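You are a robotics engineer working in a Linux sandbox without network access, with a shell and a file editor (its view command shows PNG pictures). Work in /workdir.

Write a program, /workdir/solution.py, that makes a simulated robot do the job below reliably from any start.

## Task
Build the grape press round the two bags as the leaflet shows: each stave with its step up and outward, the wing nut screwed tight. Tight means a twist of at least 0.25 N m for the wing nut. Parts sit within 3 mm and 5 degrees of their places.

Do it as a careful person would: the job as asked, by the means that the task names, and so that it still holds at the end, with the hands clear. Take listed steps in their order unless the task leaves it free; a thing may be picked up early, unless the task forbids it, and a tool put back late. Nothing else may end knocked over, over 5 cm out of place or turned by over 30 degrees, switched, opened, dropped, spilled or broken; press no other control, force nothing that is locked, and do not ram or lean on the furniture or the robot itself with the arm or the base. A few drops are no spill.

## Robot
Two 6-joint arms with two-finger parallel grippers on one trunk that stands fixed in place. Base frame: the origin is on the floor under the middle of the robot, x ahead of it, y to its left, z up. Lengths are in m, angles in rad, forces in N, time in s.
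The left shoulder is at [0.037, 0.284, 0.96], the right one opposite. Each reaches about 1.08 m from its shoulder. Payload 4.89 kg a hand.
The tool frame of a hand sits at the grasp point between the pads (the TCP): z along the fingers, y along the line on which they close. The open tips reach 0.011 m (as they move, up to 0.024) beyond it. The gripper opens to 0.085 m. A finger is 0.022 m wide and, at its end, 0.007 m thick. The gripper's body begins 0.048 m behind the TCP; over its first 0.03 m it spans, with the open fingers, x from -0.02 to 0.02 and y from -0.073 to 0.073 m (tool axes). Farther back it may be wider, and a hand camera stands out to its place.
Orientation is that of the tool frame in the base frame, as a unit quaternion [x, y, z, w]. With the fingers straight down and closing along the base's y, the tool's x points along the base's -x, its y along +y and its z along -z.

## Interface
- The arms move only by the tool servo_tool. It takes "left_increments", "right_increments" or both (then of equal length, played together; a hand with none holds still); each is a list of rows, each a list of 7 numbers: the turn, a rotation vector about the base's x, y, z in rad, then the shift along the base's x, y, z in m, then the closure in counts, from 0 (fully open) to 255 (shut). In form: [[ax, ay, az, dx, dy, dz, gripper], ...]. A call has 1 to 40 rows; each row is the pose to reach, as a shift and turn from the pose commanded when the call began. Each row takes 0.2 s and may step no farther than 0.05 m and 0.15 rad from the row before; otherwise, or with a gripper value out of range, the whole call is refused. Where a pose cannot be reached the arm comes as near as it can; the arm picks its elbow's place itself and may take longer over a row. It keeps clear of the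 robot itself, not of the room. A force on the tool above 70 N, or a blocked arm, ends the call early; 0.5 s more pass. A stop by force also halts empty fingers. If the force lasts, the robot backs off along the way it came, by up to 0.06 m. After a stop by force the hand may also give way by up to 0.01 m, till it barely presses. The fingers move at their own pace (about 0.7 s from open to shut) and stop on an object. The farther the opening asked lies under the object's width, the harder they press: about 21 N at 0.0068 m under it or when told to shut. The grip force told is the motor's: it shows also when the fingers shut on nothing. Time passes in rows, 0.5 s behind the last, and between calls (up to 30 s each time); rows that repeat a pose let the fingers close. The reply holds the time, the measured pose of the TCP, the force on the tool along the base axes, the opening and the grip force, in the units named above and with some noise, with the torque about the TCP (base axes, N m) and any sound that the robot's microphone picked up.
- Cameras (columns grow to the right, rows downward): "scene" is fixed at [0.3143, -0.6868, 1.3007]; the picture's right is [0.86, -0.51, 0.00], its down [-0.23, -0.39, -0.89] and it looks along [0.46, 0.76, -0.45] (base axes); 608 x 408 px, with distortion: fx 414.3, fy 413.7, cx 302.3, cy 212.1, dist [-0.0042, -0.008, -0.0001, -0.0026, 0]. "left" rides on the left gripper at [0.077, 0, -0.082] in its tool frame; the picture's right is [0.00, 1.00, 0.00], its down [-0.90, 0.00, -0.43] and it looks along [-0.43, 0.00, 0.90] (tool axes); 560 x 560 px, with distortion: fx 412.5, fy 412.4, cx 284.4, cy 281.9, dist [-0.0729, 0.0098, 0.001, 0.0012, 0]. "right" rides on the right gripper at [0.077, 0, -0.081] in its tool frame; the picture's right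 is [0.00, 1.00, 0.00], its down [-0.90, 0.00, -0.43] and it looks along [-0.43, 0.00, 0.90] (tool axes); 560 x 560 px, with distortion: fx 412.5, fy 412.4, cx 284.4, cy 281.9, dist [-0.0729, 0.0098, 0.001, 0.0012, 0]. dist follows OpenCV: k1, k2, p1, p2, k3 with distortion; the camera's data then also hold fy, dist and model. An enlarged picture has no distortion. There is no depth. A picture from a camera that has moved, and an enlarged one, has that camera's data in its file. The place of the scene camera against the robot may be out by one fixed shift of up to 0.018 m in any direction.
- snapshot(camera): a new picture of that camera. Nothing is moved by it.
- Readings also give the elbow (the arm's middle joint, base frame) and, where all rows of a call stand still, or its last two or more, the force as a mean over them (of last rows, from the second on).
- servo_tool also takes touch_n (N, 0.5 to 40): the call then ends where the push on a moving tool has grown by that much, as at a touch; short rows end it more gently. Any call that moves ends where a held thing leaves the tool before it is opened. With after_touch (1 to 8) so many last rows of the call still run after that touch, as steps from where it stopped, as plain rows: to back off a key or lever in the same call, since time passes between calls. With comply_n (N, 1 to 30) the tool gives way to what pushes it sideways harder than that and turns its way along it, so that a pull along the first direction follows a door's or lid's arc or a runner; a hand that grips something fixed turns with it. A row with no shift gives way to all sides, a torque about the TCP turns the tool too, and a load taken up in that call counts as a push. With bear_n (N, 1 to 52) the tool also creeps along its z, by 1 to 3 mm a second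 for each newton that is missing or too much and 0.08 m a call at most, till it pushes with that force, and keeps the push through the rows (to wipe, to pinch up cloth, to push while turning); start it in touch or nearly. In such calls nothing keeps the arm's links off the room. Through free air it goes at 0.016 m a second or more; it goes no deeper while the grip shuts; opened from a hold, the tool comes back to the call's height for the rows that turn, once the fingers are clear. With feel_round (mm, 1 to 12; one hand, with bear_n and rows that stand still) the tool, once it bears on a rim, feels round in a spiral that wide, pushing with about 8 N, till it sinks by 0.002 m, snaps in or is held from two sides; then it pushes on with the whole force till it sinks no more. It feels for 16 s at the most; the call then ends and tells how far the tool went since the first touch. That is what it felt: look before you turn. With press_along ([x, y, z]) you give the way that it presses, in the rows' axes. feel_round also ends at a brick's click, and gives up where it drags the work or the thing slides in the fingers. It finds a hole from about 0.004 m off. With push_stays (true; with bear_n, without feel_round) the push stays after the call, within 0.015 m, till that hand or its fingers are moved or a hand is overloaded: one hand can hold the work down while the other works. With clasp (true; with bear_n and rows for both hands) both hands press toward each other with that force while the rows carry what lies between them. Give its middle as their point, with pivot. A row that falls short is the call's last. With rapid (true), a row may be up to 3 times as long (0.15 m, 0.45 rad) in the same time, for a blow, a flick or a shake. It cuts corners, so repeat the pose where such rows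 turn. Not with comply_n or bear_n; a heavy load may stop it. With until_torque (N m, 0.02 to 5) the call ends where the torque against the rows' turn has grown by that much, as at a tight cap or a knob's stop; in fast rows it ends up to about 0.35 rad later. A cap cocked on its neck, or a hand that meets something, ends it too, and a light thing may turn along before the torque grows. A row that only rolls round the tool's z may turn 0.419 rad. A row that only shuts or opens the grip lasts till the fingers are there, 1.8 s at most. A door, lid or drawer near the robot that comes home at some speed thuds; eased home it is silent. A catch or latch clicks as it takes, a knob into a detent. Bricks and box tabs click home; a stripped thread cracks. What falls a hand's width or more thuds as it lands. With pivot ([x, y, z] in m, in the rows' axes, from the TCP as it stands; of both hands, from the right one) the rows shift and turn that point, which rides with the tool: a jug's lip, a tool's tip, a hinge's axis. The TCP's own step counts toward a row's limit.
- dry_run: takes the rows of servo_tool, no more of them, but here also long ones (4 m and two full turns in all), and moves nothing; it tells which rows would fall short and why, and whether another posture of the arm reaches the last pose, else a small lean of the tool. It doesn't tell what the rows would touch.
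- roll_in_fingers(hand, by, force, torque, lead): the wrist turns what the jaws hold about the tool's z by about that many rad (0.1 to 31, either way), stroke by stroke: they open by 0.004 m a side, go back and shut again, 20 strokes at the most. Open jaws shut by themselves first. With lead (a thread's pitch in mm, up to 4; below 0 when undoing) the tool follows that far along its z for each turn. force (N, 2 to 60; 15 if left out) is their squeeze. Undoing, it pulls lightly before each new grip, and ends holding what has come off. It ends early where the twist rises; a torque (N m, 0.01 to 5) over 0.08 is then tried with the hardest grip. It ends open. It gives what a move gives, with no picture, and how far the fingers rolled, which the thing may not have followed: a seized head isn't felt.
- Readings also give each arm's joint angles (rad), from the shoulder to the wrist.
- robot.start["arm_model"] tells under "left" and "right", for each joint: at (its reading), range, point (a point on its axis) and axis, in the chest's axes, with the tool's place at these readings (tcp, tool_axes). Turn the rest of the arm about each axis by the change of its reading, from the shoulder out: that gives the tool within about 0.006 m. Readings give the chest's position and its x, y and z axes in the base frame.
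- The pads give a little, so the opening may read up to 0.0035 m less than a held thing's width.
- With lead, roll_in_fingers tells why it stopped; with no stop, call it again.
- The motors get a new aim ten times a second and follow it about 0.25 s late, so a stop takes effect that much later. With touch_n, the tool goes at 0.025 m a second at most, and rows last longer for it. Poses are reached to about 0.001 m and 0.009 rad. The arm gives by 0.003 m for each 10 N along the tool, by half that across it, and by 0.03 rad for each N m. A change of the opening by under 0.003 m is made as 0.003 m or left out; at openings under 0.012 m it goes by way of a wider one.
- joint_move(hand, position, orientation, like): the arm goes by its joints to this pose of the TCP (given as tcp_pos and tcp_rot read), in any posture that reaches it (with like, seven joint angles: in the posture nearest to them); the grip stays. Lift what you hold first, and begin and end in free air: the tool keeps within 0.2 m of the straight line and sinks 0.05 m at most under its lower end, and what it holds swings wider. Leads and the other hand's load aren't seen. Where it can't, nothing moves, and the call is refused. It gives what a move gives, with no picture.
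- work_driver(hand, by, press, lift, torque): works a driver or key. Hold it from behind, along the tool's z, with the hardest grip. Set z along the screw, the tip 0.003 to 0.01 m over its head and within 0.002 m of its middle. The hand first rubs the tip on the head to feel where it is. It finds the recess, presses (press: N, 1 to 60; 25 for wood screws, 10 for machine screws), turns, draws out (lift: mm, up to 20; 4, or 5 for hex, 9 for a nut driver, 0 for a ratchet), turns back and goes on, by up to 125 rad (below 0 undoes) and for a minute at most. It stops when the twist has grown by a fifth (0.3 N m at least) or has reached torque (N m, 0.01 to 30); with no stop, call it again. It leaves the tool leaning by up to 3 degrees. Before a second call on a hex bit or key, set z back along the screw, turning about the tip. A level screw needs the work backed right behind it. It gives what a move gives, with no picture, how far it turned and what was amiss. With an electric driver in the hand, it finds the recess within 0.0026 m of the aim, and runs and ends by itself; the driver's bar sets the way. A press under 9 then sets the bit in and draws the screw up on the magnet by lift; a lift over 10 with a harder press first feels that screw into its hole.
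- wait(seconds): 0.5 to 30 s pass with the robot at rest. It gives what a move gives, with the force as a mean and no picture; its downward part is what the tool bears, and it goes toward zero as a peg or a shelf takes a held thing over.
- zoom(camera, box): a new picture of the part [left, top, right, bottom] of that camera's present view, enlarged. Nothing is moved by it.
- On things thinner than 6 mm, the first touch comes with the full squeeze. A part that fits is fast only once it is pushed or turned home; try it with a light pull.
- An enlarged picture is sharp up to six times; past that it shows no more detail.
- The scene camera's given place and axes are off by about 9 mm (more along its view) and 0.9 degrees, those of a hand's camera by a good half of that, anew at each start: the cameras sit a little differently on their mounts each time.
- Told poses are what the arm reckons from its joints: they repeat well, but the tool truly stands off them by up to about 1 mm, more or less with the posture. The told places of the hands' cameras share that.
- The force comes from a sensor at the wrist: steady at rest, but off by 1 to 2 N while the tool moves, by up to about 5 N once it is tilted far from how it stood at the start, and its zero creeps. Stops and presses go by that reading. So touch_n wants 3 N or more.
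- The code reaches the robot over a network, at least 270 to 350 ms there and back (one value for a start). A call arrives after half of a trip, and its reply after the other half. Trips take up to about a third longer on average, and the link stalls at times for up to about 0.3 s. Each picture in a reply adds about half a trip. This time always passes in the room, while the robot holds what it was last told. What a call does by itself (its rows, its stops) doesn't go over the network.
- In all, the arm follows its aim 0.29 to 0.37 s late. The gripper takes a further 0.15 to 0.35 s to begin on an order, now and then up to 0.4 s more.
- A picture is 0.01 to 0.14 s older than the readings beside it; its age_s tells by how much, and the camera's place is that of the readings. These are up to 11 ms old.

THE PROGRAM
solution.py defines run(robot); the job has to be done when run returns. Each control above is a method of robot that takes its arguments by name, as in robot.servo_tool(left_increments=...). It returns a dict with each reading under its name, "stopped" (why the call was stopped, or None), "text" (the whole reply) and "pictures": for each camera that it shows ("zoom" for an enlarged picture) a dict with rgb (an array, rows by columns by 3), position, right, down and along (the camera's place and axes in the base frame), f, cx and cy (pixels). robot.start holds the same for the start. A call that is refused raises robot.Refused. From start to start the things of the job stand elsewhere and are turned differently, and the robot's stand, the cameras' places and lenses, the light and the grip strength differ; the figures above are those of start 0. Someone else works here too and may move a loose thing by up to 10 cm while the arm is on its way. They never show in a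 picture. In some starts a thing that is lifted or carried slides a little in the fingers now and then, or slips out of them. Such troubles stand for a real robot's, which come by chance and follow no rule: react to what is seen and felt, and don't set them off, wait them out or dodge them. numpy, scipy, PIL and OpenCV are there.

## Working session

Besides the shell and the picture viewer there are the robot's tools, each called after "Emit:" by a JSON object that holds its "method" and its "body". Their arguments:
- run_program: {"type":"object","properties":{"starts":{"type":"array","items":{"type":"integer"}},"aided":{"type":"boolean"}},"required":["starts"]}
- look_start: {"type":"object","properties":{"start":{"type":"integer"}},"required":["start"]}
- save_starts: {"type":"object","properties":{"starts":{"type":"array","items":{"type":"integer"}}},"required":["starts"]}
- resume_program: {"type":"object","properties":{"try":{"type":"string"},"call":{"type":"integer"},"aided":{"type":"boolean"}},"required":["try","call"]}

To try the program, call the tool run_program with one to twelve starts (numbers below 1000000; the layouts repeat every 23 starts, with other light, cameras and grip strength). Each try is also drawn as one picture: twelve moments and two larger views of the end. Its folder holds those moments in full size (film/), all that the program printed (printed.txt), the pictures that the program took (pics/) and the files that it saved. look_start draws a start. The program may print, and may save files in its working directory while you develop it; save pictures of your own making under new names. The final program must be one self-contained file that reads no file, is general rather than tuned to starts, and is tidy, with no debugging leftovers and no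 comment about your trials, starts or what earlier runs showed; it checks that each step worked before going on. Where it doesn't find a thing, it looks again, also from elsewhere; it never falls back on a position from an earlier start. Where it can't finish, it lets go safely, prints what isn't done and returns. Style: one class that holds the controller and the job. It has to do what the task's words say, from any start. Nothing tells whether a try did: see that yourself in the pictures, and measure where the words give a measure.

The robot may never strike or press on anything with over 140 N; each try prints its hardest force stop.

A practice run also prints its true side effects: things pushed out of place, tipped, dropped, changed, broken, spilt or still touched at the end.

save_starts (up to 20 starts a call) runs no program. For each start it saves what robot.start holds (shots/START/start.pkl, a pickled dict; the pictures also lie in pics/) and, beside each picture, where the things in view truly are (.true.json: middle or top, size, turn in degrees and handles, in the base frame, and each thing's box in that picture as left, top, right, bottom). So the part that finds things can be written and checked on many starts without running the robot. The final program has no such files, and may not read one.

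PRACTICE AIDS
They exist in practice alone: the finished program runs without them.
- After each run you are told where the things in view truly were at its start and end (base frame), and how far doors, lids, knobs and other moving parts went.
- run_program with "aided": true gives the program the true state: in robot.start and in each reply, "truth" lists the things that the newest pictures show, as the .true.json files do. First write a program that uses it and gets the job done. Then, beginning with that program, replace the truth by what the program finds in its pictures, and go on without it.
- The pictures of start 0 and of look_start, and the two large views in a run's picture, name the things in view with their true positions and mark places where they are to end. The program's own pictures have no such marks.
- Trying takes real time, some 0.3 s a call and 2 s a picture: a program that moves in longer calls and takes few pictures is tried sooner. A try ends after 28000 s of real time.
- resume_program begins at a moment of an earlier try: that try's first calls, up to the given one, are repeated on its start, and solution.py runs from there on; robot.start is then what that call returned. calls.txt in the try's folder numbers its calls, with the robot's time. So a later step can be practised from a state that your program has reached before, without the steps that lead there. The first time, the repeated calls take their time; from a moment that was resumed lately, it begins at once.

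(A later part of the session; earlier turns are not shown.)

```bash
cd /workdir; cat src/30_pictures.py src/40_finding.py
```

```text
    # ------------------------------------------------------------------ pictures

    def look(self, hand):
        view = self.view_of(hand, self.robot.snapshot(camera=hand)["pictures"][hand])
        self.tool[hand] = view.tool
        return view

    def view_of(self, hand, picture):
        """A picture without its distortion, with the camera's told pose and the hand's outline in it."""
        focus = np.array([picture["f"], picture.get("fy", picture["f"])])
        middle = np.array([picture["cx"], picture["cy"]])
        K = np.array([[focus[0], 0, middle[0]], [0, focus[1], middle[1]], [0, 0, 1]])
        size = picture["rgb"].shape[1::-1]
        maps = cv2.initUndistortRectifyMap(K, np.array(picture.get("dist", [0] * 5), float), None, K, size, cv2.CV_32FC1)
        rgb = cv2.remap(picture["rgb"].astype(np.float32), *maps, cv2.INTER_CUBIC, borderMode=cv2.BORDER_REPLICATE)
        told = self.told_camera(picture)
        view = Record(hand=hand, rgb=cv2.GaussianBlur(rgb, (0, 0), 0.6), focus=focus, middle=middle, told=told,
                      tool=told @ inv(self.mount[hand]), colours=None)
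        fingers = [self.put(view.tool, piece) for piece in self.hand_shape(self.width[hand])[:8]]
        rim = 5 if hand in self.calibrated else 45
        view.hidden = cv2.dilate(self.render(view, fingers), np.ones((rim, rim), np.uint8)) > 0
        return view

    @staticmethod
    def told_camera(picture):
        T = np.eye(4)
        axes = np.array([picture["right"], picture["down"], picture["along"]]).T
        T[:3, :3], T[:3, 3] = Rotation.from_matrix(axes).as_matrix(), picture["position"]
        return T

    def camera(self, view):
        return view.told @ self.mount_error[view.hand]

    def project(self, view, points):
        camera = self.camera(view)
        local = (np.asarray(points) - camera[:3, 3]) @ camera[:3, :3]
        return local[..., :2] / np.maximum(local[..., 2:], 0.01) * view.focus + view.middle

    def render(self, view, pieces):
        mask = np.zeros(view.rgb.shape[:2], np.uint8)
        for piece in pieces:
            corners = np.clip(self.project(view, piece), -5000, 5000).astype(np.float32)
            cv2.fillConvexPoly(mask, np.round(cv2.convexHull(corners) * 16).astype(np.int32), 1, shift=4)
        return mask

    @staticmethod
    def sample(image, pixels, outside=0):
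        """The image's values at an array of pixel positions."""
        if not pixels.size:
            return np.zeros(pixels.shape[:-1] + image.shape[2:])
        at = pixels.astype(np.float32).reshape(len(pixels), -1, 2)
        values = cv2.remap(image, at, None, cv2.INTER_LINEAR, borderMode=cv2.BORDER_CONSTANT, borderValue=outside)
        return values.reshape(pixels.shape[:-1] + image.shape[2:])

    def in_sight(self, view, pixels):
        return self.sample(view.hidden.astype(np.float32), pixels, outside=1) < 0.01

    def table_grid(self, area, step, height):
        x, y = np.meshgrid(np.arange(area[0], area[1], step), np.arange(area[2], area[3], step), indexing="ij")
        return np.dstack([x, y, np.full_like(x, TABLE + height)])

    def balance(self, views):
        """Takes the table's colour in these views of one camera as that camera's grey."""
        grid = self.table_grid((0.66, 1.0, -0.5, 0.6), 0.01, 0).reshape(-1, 3)
        pixels = [self.project(view, grid) for view in views]
        colours = np.vstack([self.sample(v.rgb, p[self.in_sight(v, p)]) for v, p in zip(views, pixels)])
        self.grey[views[0].hand] = np.median(colours, axis=0).astype(np.float32)

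    def colours(self, view):
        """How much each pixel looks like each material, from 0 to 1."""
        if view.colours is None:
            balanced = cv2.GaussianBlur(view.rgb, (0, 0), 0.7) / self.grey[view.hand]
            hue, saturation, value = cv2.split(cv2.cvtColor(np.maximum(balanced, 1e-3), cv2.COLOR_RGB2HSV))
            hue = np.where(hue > 180, hue - 360, hue)

            def rise(x, low, high):
                return np.clip((x - low) / (high - low), 0, 1)

            strong = rise(saturation * value, 0.025, 0.05)
            view.colours = {
                "red": strong * rise(hue, -16, -8) * rise(hue, 15, 10) * rise(saturation, 0.2, 0.42),
                "purple": strong * rise(hue, -85, -70) * rise(hue, -10, -18) * rise(saturation, 0.07, 0.16),
                "black": rise(value, 0.68, 0.48) * rise(saturation * value, 0.11, 0.06),
                "wood": strong * rise(hue, 9, 15) * rise(hue, 58, 48) * rise(saturation, 0.1, 0.21)}
        return view.colours

    # ------------------------------------------------------------------ fitting shapes to pictures

    def uncovered(self, view, points, others):
        """Which points the camera sees past these convex pieces, each given by the planes of its faces."""
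        eye, clear = self.camera(view)[:3, 3], np.ones(len(points), bool)
        for planes in others:
            slope = (points - eye) @ planes[:, :3].T
            crossing = (0.0008 - planes[:, 3] - planes[:, :3] @ eye) / np.where(slope == 0, 1e-12, slope)
            clear &= np.where(slope < 0, crossing, 0).max(axis=1) >= np.where(slope < 0, 1, crossing).min(axis=1).clip(max=0.995)
        return clear

    def outline(self, view, pieces, T, others=()):
        """Points on a shape's outline in this view (in its own frame), and the outward normals there."""
        points, normals = [], []
        for piece in pieces:
            pixels = self.project(view, self.put(T, piece))
            a = cv2.convexHull(pixels.astype(np.float32), returnPoints=False)[:, 0]
            b = np.roll(a, -1)
            along = pixels[b] - pixels[a]
            length = norm(along, axis=1)
            ends = np.cumsum(length)
            marks = np.linspace(0, ends[-1], int(np.clip(ends[-1] / 3, 4, 400)), endpoint=False) + 0.5
            edge = np.minimum(np.searchsorted(ends, marks), len(a) - 1)
            left = ((ends[edge] - marks) / np.maximum(length[edge], 1e-6))[:, None]
            points.append(piece[a[edge]] * left + piece[b[edge]] * (1 - left))
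            normals.append(along[edge][:, ::-1] * (1, -1) / np.maximum(length[edge], 1e-6)[:, None])
        points, normals = np.vstack(points), np.vstack(normals)
        pixels = self.project(view, self.put(T, points))
        body = self.render(view, [self.put(T, piece) for piece in pieces]).astype(np.float32)
        keep = (self.sample(body, pixels + 2.5 * normals) < 0.3) & self.in_sight(view, pixels)
        keep[keep] = self.uncovered(view, self.put(T, points[keep]), others)
        return points[keep], normals[keep]

    def edges(self, view, pixels, normals, span, colour=None):
        """The likeliest edge along each normal: where it lies and how far it can be trusted, from 0 to 1."""
        steps = np.arange(-span - 2.5, span + 2.6, 0.5)
        line = pixels[:, None] + normals[:, None] * steps[:, None]
        profile = self.sample(view.rgb, line) / self.grey[view.hand]
        strength = norm(profile[:, 4:] - profile[:, :-4], axis=2)[:, 2:-2]
        score = np.sqrt(strength[:, 1:-1]) * np.exp(-0.5 * (steps[5:-5] / span) ** 2)
        score *= (strength[:, 1:-1] >= strength[:, 2:]) & (strength[:, 1:-1] > strength[:, :-2])
        score *= self.in_sight(view, line[:, 10:]) & self.in_sight(view, line[:, :-10])
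        fits = np.ones_like(score)
        if colour:
            likeness = self.sample(self.colours(view)[colour], line)
            fits = likeness[:, 1:-9] * (1 - 0.7 * likeness[:, 10:])
        rows, best = np.arange(len(pixels)), np.argmax(score * fits, axis=1)
        before, peak, after = (strength[rows, best + k] for k in range(3))
        offset = steps[5 + best] + 0.25 * np.clip((after - before) / (2 * peak - before - after + 1e-6), -1, 1)
        trust = np.clip(peak / 0.1 - 0.3, 0, 1) * np.sqrt(fits[rows, best]) * (score[rows, best] > 0)
        return pixels + normals * offset[:, None], trust

    def observe(self, view, kind, pieces, T, span, others=()):
        """Points on a shape's edges and their normals in the view; where the picture has them, how surely,
        and by how many pixels the real thing may depart from the shape."""
        def found(points, normals, colour, lumps=0.0):
            placed = self.put(T, points)
            slack = lumps * view.focus[0] / norm(placed - view.told[:3, 3], axis=1)
            reach = max(span, 2 * np.median(slack)) if len(slack) else span
            return points, normals, *self.edges(view, self.project(view, placed), normals, reach, colour), slack

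        seen = [found(*self.outline(view, pieces, T, others), COLOUR[kind], 0.001 * (kind == "bag"))]
        if kind == "bag" and T[2, 2] > 0.5:
            seen.append(found(*self.outline(view, self.shapes["tie"], T, others), "wood"))
        if kind == "press" and span < 3:
            rims, tangents = self.socket_rims()
            clear = self.uncovered(view, self.put(T, rims), others)
            pixels = self.project(view, self.put(T, rims[clear]))
            along = self.project(view, self.put(T, (rims + 1e-3 * tangents)[clear])) - pixels
            seen.append(found(rims[clear], along[:, ::-1] * (1, -1) / norm(along, axis=1, keepdims=True), None))
        return (view, *map(np.concatenate, zip(*seen)))

    def fit(self, views, kind, T, spread, spans=(12, 6, 3, 2), others=(), pieces=None, frame=None):
        """Moves a shape until its outline lies on the pictures' edges.

        spread tells how far it may be off: shifts along the frame's axes, then turns about them (by default,
        the base's axes at its middle). Returns the pose and its support: the share of the outline that lies on
        an edge, with more weight on the stretches that tell where the shape is.
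        """
        pieces = self.shapes[kind] if pieces is None else pieces
        frame = self.pose(self.put(T, np.vstack(pieces).mean(axis=0))) if frame is None else frame
        others = [ConvexHull(piece).equations for piece in others]
        local, change, prior = inv(frame) @ T, np.zeros(6), np.diag(1 / np.square(spread))

        def moved(c):
            return frame @ self.pose(c[:3], turn=c[3:]) @ local

        def misses(c):
            return np.concatenate([((self.project(v, self.put(moved(c), p)) - q) * n).sum(axis=1)
                                   for v, p, n, q, *_ in seen])

        for span in spans:
            seen = [self.observe(view, kind, pieces, T, span, others) for view in views]
            trust, slack = (np.concatenate([item[k] for item in seen]) for k in (4, 5))
            if len(trust) < 15:
                return T, 0.0
            miss, step = misses(change), np.zeros(6)
            slopes = np.array([(misses(change + 1e-5 * axis) - miss) / 1e-5 for axis in np.eye(6)]).T
            for scale in (span, span / 2, span / 4, span / 4):
                weights = trust / (1 + ((miss + slopes @ step) / np.maximum(scale, slack)) ** 2)
                weighted = slopes.T * weights / np.maximum(max(1.5, span / 2), 3 * slack) ** 2
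                step = -np.linalg.solve(weighted @ slopes + prior, weighted @ miss + prior @ change)
            change += step
            T = moved(change)
        on_edge = (trust > 0.25) & (abs(misses(change)) < 1.5 + slack)
        telling = norm(slopes * spread, axis=1) / (1.5 + slack)
        return T, on_edge @ telling / telling.sum()
    # ------------------------------------------------------------------ finding things

    def footprints(self, views, colour, levels, area, step):
        """A map of where something of this colour may stand that reaches through both levels."""
        total, count = 0, 0
        for view in views:
            layers = [self.project(view, self.table_grid(area, step, level)) for level in levels]
            seen = self.in_sight(view, layers[0]) & self.in_sight(view, layers[1])
            total += seen * np.minimum(*(self.sample(self.colours(view)[colour], layer) for layer in layers))
            count += seen
        return (total / np.maximum(count, 1)).astype(np.float32)

    def detect(self, views, kind, area=AREA, rest=None, step=0.002):
        """Poses at which a thing of this kind, lying as given, matches a coloured patch; the best first."""
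        rest = np.eye(4) if rest is None else rest
        pieces = [self.put(rest, piece) for piece in self.shapes[kind]]
        corners = np.vstack(pieces)
        levels = (0.032, 0.046) if kind == "press" else corners[:, 2].max() * np.array([0.15, 0.6])
        middle = np.r_[(corners.min(axis=0) + corners.max(axis=0))[:2] / 2, 0]
        half = int(norm((corners - middle)[:, :2], axis=1).max() / step) + 7
        stamps = []
        for yaw in np.arange(0, 2 * np.pi, np.pi / 24):
            turned = self.pose(yaw=yaw) @ self.pose(-middle)
            fine = np.zeros((4 * half + 2,) * 2, np.uint8)
            for piece in pieces:
                cells = (self.put(turned, piece)[:, 1::-1] / step + half) * 2 + 0.5
                cv2.fillConvexPoly(fine, np.round(cv2.convexHull(cells.astype(np.float32)) * 16).astype(np.int32), 1, shift=4)
            inside = cv2.resize(fine.astype(np.float32), None, fx=0.5, fy=0.5, interpolation=cv2.INTER_AREA)
            band = abs(cv2.distanceTransform((inside < 0.5).astype(np.uint8), cv2.DIST_L2, 3) - 3.5) < 2
            stamps.append((turned, (inside / inside.sum() - 0.8 * band / band.sum()).astype(np.float32)))
        field = self.footprints(views, COLOUR[kind], levels, area, step)
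        padded = np.pad(field, half)
        count, _, stats, _ = cv2.connectedComponentsWithStats(cv2.dilate((field > 0.35).astype(np.uint8), np.ones((5, 5))))
        found = []
        for left, top, width, height, cells in stats[1:count]:
            if cells < 0.5 * inside.sum():
                continue
            patch = padded[top:top + height + 2 * half, left:left + width + 2 * half]
            scores = np.array([cv2.matchTemplate(patch, stamp, cv2.TM_CCORR) for _, stamp in stamps])
            for _ in range(3):
                k, i, j = np.unravel_index(np.argmax(scores), scores.shape)
                if scores[k, i, j] > 0.25:
                    at = (area[0] + (top + i) * step, area[2] + (left + j) * step, TABLE)
                    found.append((scores[k, i, j], self.pose(at) @ stamps[k][0] @ rest))
                scores[:, max(i - 15, 0):i + 16, max(j - 15, 0):j + 16] = 0
        return sorted(found, key=lambda item: -item[0])

    @staticmethod
    def socket_rims():
        """Points on the inner and outer top edges of the ring of sockets, and the edges' directions."""
        angles, along = np.repeat(np.arange(12) * np.pi / 6, 7), np.tile(np.linspace(-0.012, 0.012, 7), 12)
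        out = np.c_[np.cos(angles), np.sin(angles), 0 * angles]
        tangents = np.cross((0, 0, 1), out)
        points = [out * radius + tangents * along[:, None] + (0, 0, RING_TOP) for radius in (0.0526, 0.0695)]
        return np.vstack(points), np.vstack([tangents] * 2)

    def calibrate(self, hand, views, press):
        """Finds how the hand's camera really sits, and the press with it, from views with different turns."""
        spread = np.array([0.008] * 3 + [0.015] * 3 + [0.05, 0.05, 0.3])
        guess = np.zeros(9)

        def adopt(x):
            self.mount_error[hand] = self.pose(x[:3], turn=x[3:6])
            return press @ self.pose((x[6], x[7], 0), x[8])

        for span in (36, 20, 10, 5, 3, 2, 1.5, 1.5):
            T = adopt(guess)
            seen = [self.observe(view, "press", self.shapes["press"], T, span) for view in views]

            def misses(x):
                moved = adopt(x)
                return np.concatenate([((self.project(v, self.put(moved, p)) - q) * n).sum(axis=1) * trust
                                       for v, p, n, q, trust, _ in seen] + [0.5 * x / spread])

            solved = least_squares(misses, guess, loss="cauchy", f_scale=span / 4, x_scale=spread, max_nfev=12)
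            guess = solved.x
        self.press[hand] = adopt(guess)
        trusted = np.concatenate([item[4] for item in seen]) > 0.25
        return np.mean(trusted & (abs(solved.fun[:-9]) < 1))

    def facing(self, point, yaw, height, back=0.02):
        """A tool pose, its fingers at that height, from which the camera has the point well in view."""
        ahead = np.array([np.cos(yaw), np.sin(yaw), 0])
        return self.tool_pose(np.r_[point[:2], height] - back * ahead, yaw)

    def survey(self, shift=0.0):
        """Pictures of the whole table from above."""
        views = []
        for left, right in ((0.20, -0.11), (0.52, -0.42)):
            self.travel({"left": self.tool_pose((0.73 + shift, left + shift, 1.13)),
                         "right": self.tool_pose((0.73 + shift, right + shift, 1.13))})
            views += [self.look(hand) for hand in HANDS]
        return views

    def turned_press(self, views, press):
        """The press's pose, turned about its axis till the spout and the feet fall on red, with none beside them."""
        marks = [(-r, y, 0.035, -0.5 if y else 1) for r in (0.104, 0.108, 0.112) for y in (-0.013, 0, 0.013)]
        marks += [(*self.put(self.pose(yaw=k * 2 * np.pi / 3), (0.118, y, 0.004)), 1)
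                  for k in range(3) for y in (-0.007, 0.007)]
        marks, yaws, score = np.array(marks), np.radians(np.arange(-180, 180, 2)), 0
        for view in views:
            seen, support = self.fit([view], "press", press, (0.02, 0.02, 1e-5, 1e-5, 1e-5, 1e-5), (20, 10, 5),
                                     pieces=self.shapes["press"][:1])
            points = np.array([self.put(seen @ self.pose(yaw=yaw), marks[:, :3]) for yaw in yaws])
            score += support * self.sample(self.colours(view)["red"], self.project(view, points)) @ marks[:, 3]
        spout_to_robot = 1 + 0.15 * np.cos(yaws + self.yaw_of(press))
        return press @ self.pose(yaw=yaws[np.argmax(score * spout_to_robot)])

    def find_press(self, views):
        """Finds the press, and calibrates both cameras on it."""
        found = self.detect(views, "press")
        if not found or found[0][0] < 0.5:
            return False
        press = self.turned_press(views, found[0][1])
        for hand, side in (("right", 1), ("left", -1)):
            own = [view for view in views if view.hand == hand
                   and norm(view.tool[:2, 3] - press[:2, 3]) < 0.45]
            for yaw, height in ((-1.2, 1.0), (0.35, 0.955), (1.95, 0.97)):
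                self.go(hand, self.facing(press[:3, 3], side * yaw, height))
                own.append(self.look(hand))
            if self.calibrate(hand, own, press) < 0.4:
                return False
            self.calibrated.add(hand)
            press = self.press[hand]
        return True

    def pieces(self, kind, T):
        return [self.put(T, piece) for piece in self.shapes[kind]]

    def middle(self, kind, T):
        corners = np.vstack(self.pieces(kind, T))
        return (corners.min(axis=0) + corners.max(axis=0)) / 2

    def surroundings(self, hand, spot, but=None, radius=0.15, with_press=True):
        """The convex pieces that come near a spot: of the press, and of all things but one."""
        pieces = self.pieces("press", self.press[hand]) if with_press else []
        for thing in self.things:
            if thing is not but:
                pieces += self.pieces(thing.kind, thing.pose)
        return [piece for piece in pieces
                if norm(np.clip(spot[:2], piece[:, :2].min(axis=0), piece[:, :2].max(axis=0)) - spot[:2]) < radius]

    def slots(self, rack):
        return [rack.pose @ self.pose((0, (k - 2.5) * STAVE_PITCH, RACK_FLOOR), np.pi / 2) for k in range(6)]

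    def steepest(self, views, spot, count=3):
        """The views that show a spot best: those that have it in sight, the most nearly above it first."""
        def slant(view):
            sight = view.told[:3, 3] - spot
            return norm(sight[:2]) / sight[2]

        showing = [view for view in views if self.in_sight(view, self.project(view, [spot]))[0]]
        return sorted(showing, key=slant)[:count] or views[:1]

    def best_fit(self, views, kind, T, turns, but=None, spread=0.008, spans=(14, 10, 6, 3, 2), pieces=None):
        """The best fit of a thing that stands on the table, begun from each of these turns about its middle."""
        spot = self.middle(kind, T)
        views = self.steepest(views, spot)
        others = self.surroundings(views[0].hand, spot, but, 0.12)
        spread = (spread, spread, 1e-5, 1e-5, 1e-5, {"block": 1e-5, "stave": 0.05}.get(kind, 0.3))
        fits = [self.fit(views, kind, self.pose(spot, turn) @ self.pose(-spot) @ T, spread, spans, others, pieces)
                for turn in turns]
        return max(fits, key=lambda item: item[1])

    def find_staves(self, views, rack):
        """Lists the staves that stand in a rack, with the side that their steps are on."""
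        def wooden(slot):
            points = self.put(slot, self.box((-1, 1), (-8, 8), (75, 98)))
            return np.mean([self.sample(self.colours(view)["wood"], self.project(view, points))
                            for view in self.steepest(views, points.mean(axis=0))]) > 0.6

        post = self.box((-5, 5), (-12.5, 12.5), (0, 95))
        posts = [self.put(inv(rack.pose) @ slot, post) for slot in self.slots(rack) if wooden(slot)]
        rack.pose, _ = self.best_fit(views, "rack", rack.pose, (0,), rack, pieces=self.shapes["rack"] + posts)
        staves = [Record(kind="stave", pose=slot, placed=False) for slot in self.slots(rack) if wooden(slot)]
        self.things += staves
        for stave in staves:
            stave.pose, support = self.best_fit(views, "stave", stave.pose, (0, np.pi), stave, 0.001, (4, 2, 2))
            if support < 0.45:
                self.forget(stave)

    def find_parts(self, views):
        """Lists anew what lies loose on the table."""
        self.things = [thing for thing in self.things if thing.placed]
        for kind, count in COUNT.items():
            if kind == "stave":
                continue
            for score, T in self.detect(views, kind):
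                if score < 0.5 or len(self.every(kind)) == count:
                    break
                spot = self.middle(kind, T)
                if self.room(spot[None] * (1, 1, 0), self.walls(self.surroundings("left", spot))) < 0.005:
                    continue
                turns = {"bag": np.arange(10) * np.pi / 5, "nut": (0, np.pi / 2)}.get(kind, (0,))
                T, support = self.best_fit(views, kind, T, turns)
                if support > 0.35:
                    self.things.append(Record(kind=kind, pose=T, placed=False))
                    if kind == "rack":
                        self.find_staves(views, self.things[-1])

    def every(self, kind):
        return [thing for thing in self.things if thing.kind == kind]

    def forget(self, thing):
        self.things = [other for other in self.things if other is not thing]
```

```bash
cd /workdir; cat src/50_planning.py src/70_job.py
```

```text
    # ------------------------------------------------------------------ planning grips

    @staticmethod
    def bites(kind):
        """Where the pads may take a part.

        Each is a point between the pads, the angle from the part's x axis along which they close, the width
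        there and how far below the point the tips go (all in mm and degrees), and a cost.
        """
        if kind == "bag":
            widths = {y: np.sqrt(50 ** 2 - max(abs(y) - 11, 0) ** 2) - 9 for y in (0, -22, 22, -24, 24)}
            return [((9 + width / 2, y, 56), 0, width, 12, abs(y) / 6) for y, width in widths.items()]
        if kind == "stave":
            return [((-2, 0, 94), 0, 6, 8.5, 0), ((0, 0, 92), 90, 25, 9, 4)]
        if kind == "hoop":
            return [((0, y, 9), 0, 11.6, 7.5, abs(y) / 4 - 20) for y in (-80, 80, -83, 83)] + [
                ((65.5 * np.cos(a), 65.5 * np.sin(a), 9), np.degrees(a), 4, 7.5, 3)
                for a in np.radians((0, 30, 55, 125, 150, 180, 210, 235, 305, 330))]
        if kind == "board":
            return [((x, 0, 21), 90, 60, 7.5, abs(x - 24) / 5) for x in (24, 20)] + [
                ((24, y, 21), 0, 12, 7.5, abs(y) / 12) for y in (0, -18, 18, -20, 20)]
        if kind == "block":
            return [((0, 0, 20), angle, 58, 11, 0) for angle in range(0, 180, 30)]
        return [((0, 0, 17), 0, 28, 10, 0), ((0, 0, 22), 90, 58, 10, 4)]

    def holds(self, part):
        """Ways to take a part as it lies, as tool poses in the part's frame.

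        The tool may lean about the line on which it closes. A slant of that line itself, which lengthens
        the reach, is only for the approach: the closing pads bring the part in line with them.
        """
        holds = []
        for point, angle, width, depth, cost in self.bites(part.kind):
            bite = part.pose @ self.pose(np.divide(point, 1000), np.radians(angle))
            width, depth = width / 1000, min(depth / 1000, bite[2, 3] - TABLE - 0.0015)
            if abs(bite[2, 0]) > 0.3:
                continue
            for side in (1, -1):
                frame, level = bite.copy(), np.cross(side * bite[:3, 0], (0, 0, -1))
                level /= norm(level)
                frame[:3, :3] = np.c_[level, side * bite[:3, 0], np.cross(level, side * bite[:3, 0])]
                for slant in (0,) if part.kind == "stave" else (0, -0.13, 0.13, -0.24, 0.24):
                    short = 0 if part.kind == "bag" else (width / 2 + 0.016) * abs(slant)
                    if 2 * depth - short - width / 2 * abs(slant) < 0.006:
                        continue
                    for lean in LEANS:
                        beyond = (depth - short - 0.011 * abs(np.sin(lean))) / np.cos(lean)
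                        turned = self.pose(turn=(0, lean, 0))
                        reach = self.pose((0, 0, beyond - self.tip(width)))
                        holds.append(Record(bite=inv(part.pose) @ frame, width=width, slant=abs(slant),
                                            cost=cost + (slant / 0.1) ** 2,
                                            approach=inv(part.pose) @ frame @ self.pose(turn=(slant, 0, 0)) @ turned @ reach,
                                            grip=inv(part.pose) @ frame @ turned @ reach))
        return holds

    def strain(self, hand, T):
        """A cost for tool poses that lean or come near the arm's limits; infinite beyond them."""
        stretch, roll, _ = self.posture(hand, self.above(T, 0.04))
        lean = np.arccos(np.clip(-T[..., 2, 2], -1, 1))
        cost = (lean / 0.4) ** 2 + (roll / 2.6) ** 4 + np.exp((stretch - FULL_REACH) / 0.015) + stretch
        return np.where((stretch < FULL_REACH) & (abs(roll) < FULL_ROLL) & (lean < 0.95), cost, np.inf)

    def options(self, part, places, holds):
        """Grips that are in reach both where the part lies and at one of these places; the cheapest first."""
        approaches = part.pose @ np.array([hold.approach for hold in holds])
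        grips, costs = np.array([hold.grip for hold in holds]), np.array([hold.cost for hold in holds])
        options = []
        for hand in HANDS:
            taking = costs + self.strain(hand, approaches)
            for place in places:
                total = taking + self.strain(hand, self.press[hand] @ place @ grips)
                options += [(total[k], hand, k, place) for k in np.flatnonzero(np.isfinite(total))]
        return sorted(options, key=lambda option: option[0])

    def cramp(self, T, opening, walls):
        """A cost for how close the hand comes to things at this pose; infinite if too close."""
        key = round(opening, 3)
        if key not in self.clouds:
            self.clouds[key] = np.vstack([self.surface(piece, 0.003 if piece[:, 2].max() > -0.08 else 0.01)
                                          for piece in self.hand_shape(key)])
        points = self.put(T, self.clouds[key])
        room = self.room(points, walls) if points[:, 2].min() > TABLE + 0.0008 else 0
        return np.inf if room < 0.0012 else (max(0.006 - room, 0) / 0.003) ** 2

    def plan(self, part, places, holds=None):
        """The best way for one hand to bring a part to one of these places, or None."""
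        holds = self.holds(part) if holds is None else holds
        best, takings, tested = Record(cost=np.inf), {}, 0
        options = self.options(part, places, holds) if holds else []
        near_part = self.walls(self.surroundings("left", part.pose[:3, 3], radius=0.22))
        near_place = self.walls(self.surroundings("left", (self.press["left"] @ places[0])[:3, 3], part, 0.22))
        for cost, hand, k, place in options:
            if cost >= best.cost or tested > 900:
                break
            hold, tested = holds[k], tested + 1
            if k not in takings:
                takings[k] = min((self.cramp(part.pose @ hold.approach, hold.width + gap, near_part) + extra, hold.width + gap)
                                 for gap, extra in ((0.02, 0), (0.012, 0.5)))
            cost += takings[k][0]
            if cost < best.cost:
                cost += self.cramp(self.press[hand] @ place @ hold.grip, hold.width + RELEASE, near_place)
            if cost < best.cost:
                best = Record(cost=cost, part=part, hand=hand, hold=hold, opening=takings[k][1], place=place,
                              entry=ENTRY[part.kind], final=True)
        return best if best.cost < np.inf else None

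    def stations(self, part):
        """Where a part can be stood to take it anew: groups of poses that are alike, the handiest first."""
        if part.kind == "stave":
            filled = np.array([stave.pose[:3, 3] for stave in self.every("stave")])
            groups = [[slot, slot @ self.pose(yaw=np.pi)] for rack in self.every("rack") for slot in self.slots(rack)
                      if norm(filled - slot[:3, 3], axis=1).min() > 0.01]
        else:
            middle = self.middle(part.kind, np.eye(4)) * (1, 1, 0)
            radius = norm((np.vstack(self.shapes[part.kind]) - middle)[:, :2], axis=1).max()
            disc = np.pad(np.vstack([self.arc(r, 36) for r in np.linspace(0, radius, 5)]), ((0, 0), (0, 1)))
            walls = self.walls(self.surroundings("left", self.press["left"][:3, 3], part, 1.0))
            groups = [[self.pose(spot, yaw) @ self.pose(-middle) for yaw in np.arange(8) * np.pi / 4]
                      for spot in self.table_grid((0.63 + radius, 0.92, -0.5, 0.6), 0.025, 0).reshape(-1, 3)
                      if self.room(disc + spot, walls) > 0.025]
        handy = (part.pose[:3, 3] + 2 * self.press["left"][:3, 3]) / 3 - (0.15, 0, 0)
        groups.sort(key=lambda group: norm(group[0][:3, 3] - handy))
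        return [[inv(self.press["left"]) @ T for T in group] for group in groups]

    def detour(self, part, places):
        """A plan that brings the part to a station from which it can go on to one of these places, or None."""
        lying, holds = part.pose, self.holds(part)
        for station in self.stations(part)[:25]:
            plan = self.plan(part, station, holds)
            if plan:
                part.pose = self.press[plan.hand] @ plan.place
                onward, part.pose = self.plan(part, places), lying
                if onward:
                    plan.entry, plan.final = RACK_TOP if part.kind == "stave" else 0, False
                    plan.cost += onward.cost + 2
                    return plan

    # ------------------------------------------------------------------ the job

    def choose(self, kind, places):
        """The part and the plan for the first of these places, leaving parts that suit the later ones."""
        parts = [thing for thing in self.every(kind) if not thing.placed]
        holds = [self.holds(part) for part in parts]
        costs = np.full((len(parts), len(places)), 50.0)
        for i, part in enumerate(parts):
            crowding = 2 * np.exp((0.1 - norm((part.pose - self.press["left"])[:2, 3])) / 0.04)
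            for j, alike in enumerate(places):
                options = self.options(part, alike, holds[i])
                costs[i, j] = (options[0][0] if options else 50) + crowding * j
        totals = []
        for i in range(len(parts)):
            rest = np.delete(costs, i, axis=0)[:, 1:]
            totals.append(costs[i, 0] + rest[linear_sum_assignment(rest)].sum())
        plans = []
        for way_round in (self.plan, self.detour):
            for i in np.argsort(totals):
                plans += filter(None, [way_round(parts[i], places[0])])
                if plans and plans[-1].cost < 10:
                    return plans[-1]
        return min(plans, key=lambda plan: plan.cost, default=None)

    def install(self, kind, places):
        """Puts a part at the first of these places; where something is amiss, it looks round and begins anew."""
        for attempt in range(5):
            plan = self.choose(kind, places)
            if plan and self.take(plan):
                hand, part = plan.hand, plan.part
                if self.insert(plan):
                    if kind == "nut" and plan.final:
                        tight = self.tighten(hand, part)
                        self.let_go(hand, 0.072)
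                        self.seated(hand, part, inv(self.press[hand]) @ part.pose)
                        return tight
                    self.release(hand)
                    if plan.final:
                        self.seated(hand, part, plan.place)
                        part.placed = True
                        return True
                    continue
                if self.holding(hand):
                    return False
                self.let_go(hand, OPEN, 0)
            self.opening = dict.fromkeys(HANDS, OPEN)
            self.find_parts(self.survey((0, 0.04, -0.04)[attempt % 3]))
        return False

    def steps(self):
        """The leaflet's steps: a kind of part and its places in the press, each with the poses that are alike."""
        def sides(height):
            return [self.pose((0, 0, height), yaw) for yaw in (0, np.pi)]

        def any_turn(height):
            return [self.pose((0, 0, height), yaw) for yaw in np.arange(6) * np.pi / 3]

        sockets = [self.pose(yaw=(k - 3) * np.pi / 6) @ self.pose((SOCKET_RADIUS, 0, FLOOR)) for k in range(12)]
        return [("bag", [[T] for T in sides(FLOOR)]), ("stave", [[T] for T in sockets]), ("hoop", [sides(STEP_TOP)]),
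                ("board", [[T] for T in sides(BAG_TOP)]), ("block", [any_turn(BATTEN_TOP)]),
                ("nut", [any_turn(THREAD_TOP)])]
```

```bash
cd /workdir; cat src/60_handling.py; cat dev/hooks.py dev/t_job.py dev/mk.sh
```

```text
    # ------------------------------------------------------------------ taking and setting down

    def feel_to(self, hand, goals, step=0.005, touch=6):
        """Moves slowly through these poses; ends early at a touch."""
        return self.play({hand: self.way(hand, goals, step)}, touch_n=touch)

    def let_go(self, hand, opening, rise=0.045):
        """Opens the fingers and draws them straight up."""
        self.held[hand] = None
        way = self.way(hand, [self.above(self.tool[hand], rise)], 0.012)
        self.play({hand: [opening, opening] + way})

    def holding(self, hand):
        width = self.held[hand].hold.width
        return max(width - 0.0055, 0.0007) < self.width[hand] < width + 0.0035

    def way_out(self, hand, part):
        """The level shift that a part needs, before it is lifted, to come out from under the press's bowl or spout."""
        points = np.vstack([self.surface(piece, 0.006) for piece in self.pieces(part.kind, part.pose)])
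        points = points[points[:, 2] < TABLE + FLOOR - 0.004]
        outward = (self.middle(part.kind, part.pose) - self.press[hand][:3, 3]) * (1, 1, 0)
        bowl = self.walls(self.pieces("press", self.press[hand])[:4])
        others = self.walls(self.surroundings(hand, part.pose[:3, 3], part, with_press=False))
        if len(points) and self.room(points, bowl) < 0.003:
            for distance in np.arange(0.004, 0.05, 0.004):
                for turn in (0, 0.5, -0.5, 1, -1):
                    shift = self.put(self.pose(yaw=turn), outward) * distance / norm(outward)
                    if self.room(points + shift, bowl + others) > 0.005:
                        return shift
        return np.zeros(3)

    def take(self, plan):
        """Looks at the part once more from close by, grips it and lifts it."""
        hand, part, hold = plan.hand, plan.part, plan.hold
        top = np.vstack(self.pieces(part.kind, part.pose))[:, 2].max()
        self.opening[hand] = plan.opening
        self.go(hand, self.raised(hand, part.pose @ hold.approach, max(top + 0.03, TABLE + 0.08)))
        pose, support = self.best_fit([self.look(hand)], part.kind, part.pose, (0,), part, 0.004, (16, 10, 6, 3, 2))
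        shift, part.pose = norm(self.middle(part.kind, pose) - self.middle(part.kind, part.pose)), pose
        if support < 0.45 or shift > 0.006:
            return False
        goal = pose @ hold.approach
        self.feel_to(hand, [self.raised(hand, goal, top + 0.012), goal])
        if norm(self.tool[hand][:3, 3] - goal[:3, 3]) > 0.004:
            self.let_go(hand, plan.opening)
            return False
        self.play({hand: [0.0]})
        # The pads centre the part and bring it in line; along them it stays as it was.
        missed = inv(goal) @ self.tool[hand]
        missed = self.pose(missed[:3, 3] * (1, 0, 1), turn=self.turn_of(missed) * (0, 1, 0))
        self.held[hand] = Record(part=part, hold=hold, seat=inv(hold.grip @ missed))
        aside = self.pose(self.way_out(hand, part)) @ self.tool[hand]
        if self.holding(hand) and not np.allclose(aside, self.tool[hand]):
            self.feel_to(hand, [self.above(self.tool[hand], 0.005), self.above(aside, 0.005)], touch=12)
        if self.holding(hand):
            self.play({hand: self.way(hand, [self.above(self.tool[hand], 0.03)], 0.008)})
        if not self.holding(hand):
            self.let_go(hand, plan.opening)
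        return self.held[hand] is not None

    def sight_held(self, hand, view):
        """Sees how the part sits in the fingers: it may have slid along the pads, or swung between them."""
        held = self.held[hand]
        part, T = held.part, view.tool @ held.seat
        frame = view.tool.copy()
        frame[:3, 3] = (T @ held.hold.bite)[:3, 3]
        others = self.surroundings(hand, frame[:3, 3], part)
        spread = (0.001, 0.0005, 0.002, 0.01 + held.hold.slant / 4, 0.04, 0.01)
        T, support = self.fit([view], part.kind, T, spread, (16, 10, 5, 3, 2), others, frame=frame)
        held.seat = inv(view.tool) @ T
        return support

    def sight_press(self, hand, view):
        """The press's pose as this view has it, which spares a held part the errors of the camera and the arm."""
        held = self.held[hand]
        others = self.surroundings(hand, self.press[hand][:3, 3], held and held.part, 0.2, with_press=False)
        others += self.pieces(held.part.kind, view.tool @ held.seat) if held else []
        T, support = self.fit([view], "press", self.press[hand], (0.001, 0.001, 1e-5, 1e-5, 1e-5, 0.002), (4, 2, 1.5), others)
        return T if support > 0.4 else self.press[hand]

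    def insert(self, plan):
        """Brings the held part to its place and lowers it into its guides. Tells whether it went home."""
        hand, place = plan.hand, plan.place
        held, press = self.held[hand], self.press[hand]
        entry = max(plan.entry - place[2, 3], 0)

        def goal(height, aside=(0, 0)):
            return self.above(press @ place @ self.pose((*aside, 0)) @ inv(held.seat), height)

        self.go(hand, self.raised(hand, goal(entry + 0.02)))
        if not self.holding(hand):
            return False
        self.sight_held(hand, self.look(hand))
        self.feel_to(hand, [self.raised(hand, goal(entry + 0.02)), goal(entry + 0.005)])
        for aside in np.array([(0, 0), (0, 0), (1, 0), (-1, 0), (0, 1), (0, -1)]) * 0.0012:
            if not self.holding(hand):
                return False
            view = self.look(hand)
            self.sight_held(hand, view)
            press = self.sight_press(hand, view) if plan.final else press
            within = goal(max(entry - 0.004, 0), aside)
            self.play({hand: self.way(hand, [goal(entry + 0.003, aside), within], 0.002)
                       + self.way(hand, [goal(-0.002)], 0.005, start=within)}, touch_n=8)
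            if self.tool[hand][2, 3] - goal(0)[2, 3] < 0.005:
                plan.part.pose = press @ place
                return self.holding(hand)
            self.feel_to(hand, [self.above(self.tool[hand], 0.004), goal(entry + 0.005)], touch=25)
        return False

    def release(self, hand):
        self.let_go(hand, max(self.held[hand].hold.width + RELEASE, 0.013))

    def seated(self, hand, part, place):
        """Whether a picture shows the part at its place."""
        view = self.look(hand)
        goal = self.sight_press(hand, view) @ place
        others = self.surroundings(hand, goal[:3, 3], part)
        T, support = self.fit([view], part.kind, goal, (0.002, 0.002, 0.001, 0.02, 0.02, 0.05), (6, 4, 2), others)
        return support, inv(goal) @ T

    # ------------------------------------------------------------------ the wing nut

    def twist(self, hand):
        """The torque with which the nut resists being screwed down."""
        return self.reading[hand + "_wrist_torque"][2]

    def stroke(self, hand, step):
        """Turns the held nut clockwise about the spindle as far as the wrist goes. Tells whether it got stiff."""
        axis = self.pose(self.tool[hand][:3, 3] if self.tool[hand][2, 2] < -0.9999 else self.press[hand][:3, 3])
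        turned = 0
        while turned < 3:
            poses = [axis @ self.pose(yaw=-k * step) @ inv(axis) @ self.tool[hand] for k in range(1, 36)]
            poses = list(takewhile(lambda T: self.reaches(hand, T) and self.posture(hand, T)[1] > -2.75, poses))
            if not poses or not self.holding(hand):
                break
            if self.play({hand: poses}, bear_n=3, until_torque=1.4 * TWIST - (max(self.twist(hand), 0) if turned else 0)):
                return True
            turned += len(poses) * step
        return False

    def regrip(self, hand, nut):
        """Opens round the wings, turns back, looks where the nut is and takes its hub again."""
        hub = self.pose((0, 0, 0.007 + self.tip(0.028))) @ self.tool_pose((0, 0, 0), np.pi / 2)

        def grip():
            grips = [nut.pose @ self.pose(yaw=yaw) @ hub for yaw in (0, np.pi)]
            return max((T for T in grips if self.reaches(hand, T)), key=lambda T: self.posture(hand, T)[1])

        def upright(T):
            return self.pose((*nut.pose[:2, 3], T[2, 3]), self.yaw_of(T))

        nut.pose, self.held[hand] = upright(self.tool[hand] @ self.held[hand].seat), None
        self.play({hand: [0.072]})
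        self.play({hand: self.way(hand, [grip()], 0.005, 0.3)}, rapid=True)
        nut.pose, support = self.fit([self.look(hand)], "nut", nut.pose, (0.0005, 0.0005, 0.003, 1e-5, 1e-5, 0.3), (24, 16, 10, 5, 3, 2))
        if support < 0.4:
            return False
        self.play({hand: self.way(hand, [grip()], 0.005) + [0.0]})
        self.held[hand] = Record(part=nut, hold=Record(width=0.028), seat=inv(self.tool[hand]) @ nut.pose)
        return self.holding(hand)

    def tighten(self, hand, nut):
        """Screws the held nut down, stroke by stroke, till it lies on the block with the twist asked for."""
        for _ in range(20):
            gap = nut.pose[2, 3] - TABLE - BLOCK_TOP
            if self.stroke(hand, 0.14 if gap > 0.0025 else 0.05):
                self.note(self.robot.wait(seconds=0.5))
                return self.twist(hand) > TWIST
            if not self.regrip(hand, nut):
                break
        return False


import pickle, time, re
np.set_printoptions(precision=1, suppress=True, linewidth=190)
LOG = open('log.txt', 'w', buffering=1)
def log(*a): print(*a, file=LOG)
def six(T): return 'd%s r%s' % (np.round(T[:3, 3] * 1000, 1), np.round(np.degrees(GrapePress.turn_of(T)), 1))
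class Spy:
    def __init__(s, robot): s.r, s.start, s.Refused, s.n = robot, robot.start, robot.Refused, 0
    def __getattr__(s, name):
        def call(**k):
            s.n += 1
            return getattr(s.r, name)(**k)
        return call
class Dev(GrapePress):
    shots = 0
    def __init__(self, robot, d=None):
        if d is None: GrapePress.__init__(self, Spy(robot)); return
        self.robot, self.shapes, self.tool, self.width, self.clouds = Spy(robot), self.part_shapes(), {}, {}, {}
        self.restore(d); self.shoulder = d['shoulder']; self.note(robot.wait(seconds=0.5))
    def state(self): return dict(err=self.mount_error, press=self.press, grey=self.grey, things=self.things, held=self.held, opening=self.opening, calibrated=self.calibrated, mount=self.mount, shoulder=self.shoulder)
    def restore(self, d):
        self.mount_error, self.press, self.grey, self.things, self.held, self.opening, self.calibrated, self.mount = (d[k] for k in 'err press grey things held opening calibrated mount'.split())
    def view_of(self, hand, picture):
        v = GrapePress.view_of(self, hand, picture)
        v.n = self.robot.n if self.robot.n else -1 - Dev.shots; Dev.shots += 1
        pickle.dump(dict(hand=hand, pic=picture, width=self.width[hand], **self.state()), open('v%03d.pkl' % v.n, 'wb'))
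        return v
    def play(self, ways, **o):
        last = {h: [g for g in w if not np.isscalar(g)][-1:] for h, w in ways.items()}
        out = GrapePress.play(self, ways, **o); r = self.reading
        for h, g in last.items():
            log('  #%d %.1fs' % (self.robot.n, r['time_s']), h[0], o or '', 'z%.1f' % (self.tool[h][2, 3] * 1000 - 740),
                'miss %s %s' % (np.round((self.tool[h] - g[0])[:3, 3] * 1000, 1), np.round(np.degrees(self.turn_of(self.tool[h] @ inv(g[0]))), 1)) if g else '',
                'F', np.round(r[h + '_wrist_force'], 1), 'T', np.round(np.array(r[h + '_wrist_torque']) * 100), 'w%.1f' % (r[h + '_width'] * 1000), out or '',
                *[l for l in r['text'].split('\n') if re.search('sound|hear|thud|click|crack|short', l)])
        return out
    def take(self, p):
        pickle.dump(self.state(), open('s%03d.pkl' % self.robot.n, 'wb'))
        G = p.part.pose @ p.hold.approach
        log('TAKE #%d' % self.robot.n, p.part.kind, np.round(p.part.pose[:2, 3] * 1000), p.hand, 'cost %.1f' % p.cost, 'bite', np.round(p.hold.bite[:3, 3] * 1000), 'lean %.0f slant %.0f' % (np.degrees(np.arccos(min(1, -G[2, 2]))), np.degrees(np.arcsin(G[2, 1]))), 'to', six(p.place))
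        before = p.part.pose; ok = GrapePress.take(self, p)
        log('  took', ok, 'moved', six(inv(before) @ p.part.pose), 'support %.2f' % self.sup)
        return ok
    def best_fit(self, *a, **k):
        T, self.sup = GrapePress.best_fit(self, *a, **k); return T, self.sup
    def sight_held(self, hand, view):
        h = self.held[hand]; B = h.seat @ h.hold.bite; old = h.seat; s = GrapePress.sight_held(self, hand, view)
        F = self.pose(B[:3, 3])
        log('  held v%d' % view.n, six(inv(F) @ h.seat @ inv(old) @ F), 'origin', np.round((h.seat - old)[:3, 3] * 1000, 1), 'support %.2f' % s); return s
    def sight_press(self, hand, view):
        T = GrapePress.sight_press(self, hand, view); log('  press v%d' % view.n, six(inv(self.press[hand]) @ T)); return T
    def seated(self, *a):
        s, D = GrapePress.seated(self, *a); log('  seated %.2f' % s, six(D)); return s, D
    def regrip(self, hand, nut):
        ok = GrapePress.regrip(self, hand, nut); log('  nut', ok, six(inv(self.press[hand]) @ nut.pose), 'roll %.2f' % self.posture(hand, self.tool[hand])[1]); return ok
    def tighten(self, hand, nut):
        pickle.dump(self.state(), open('s%03d.pkl' % self.robot.n, 'wb'))
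        ok = GrapePress.tighten(self, hand, nut); log('TIGHT', ok, self.twist(hand), self.reading['text'][-200:]); print('tight', ok, self.twist(hand)); return ok
    def find_parts(self, views):
        GrapePress.find_parts(self, views); log('FOUND #%d' % self.robot.n, {k: len(self.every(k)) for k in COUNT})

def run(robot):
    g = Dev(robot)
    views = [g.view_of(h, robot.start['pictures'][h]) for h in HANDS] + g.survey()
    for h in HANDS: g.balance([v for v in views if v.hand == h])
    g.find_press(views); g.find_parts(views[2:])
    for kind, places in g.steps():
        for k in range(len(places)):
            if not g.install(kind, places[k:]):
                print('failed', kind, k); g.robot.snapshot(camera='scene'); return
    g.opening = dict.fromkeys(HANDS, OPEN); g.survey()
    g.travel({h: g.parked(h) for h in HANDS})
#!/bin/bash
# mk.sh [tail.py ...] : builds solution.py from the sources, with the practice hooks if a tail is named
cd /workdir
if [ -n "$1" ]; then cat src/[0-8]*.py dev/hooks.py > solution.py; for f in "$@"; do cat dev/$f >> solution.py; done; else cat src/[0-9]*.py > solution.py; fi
python3 -m py_compile solution.py && wc -l solution.py
```

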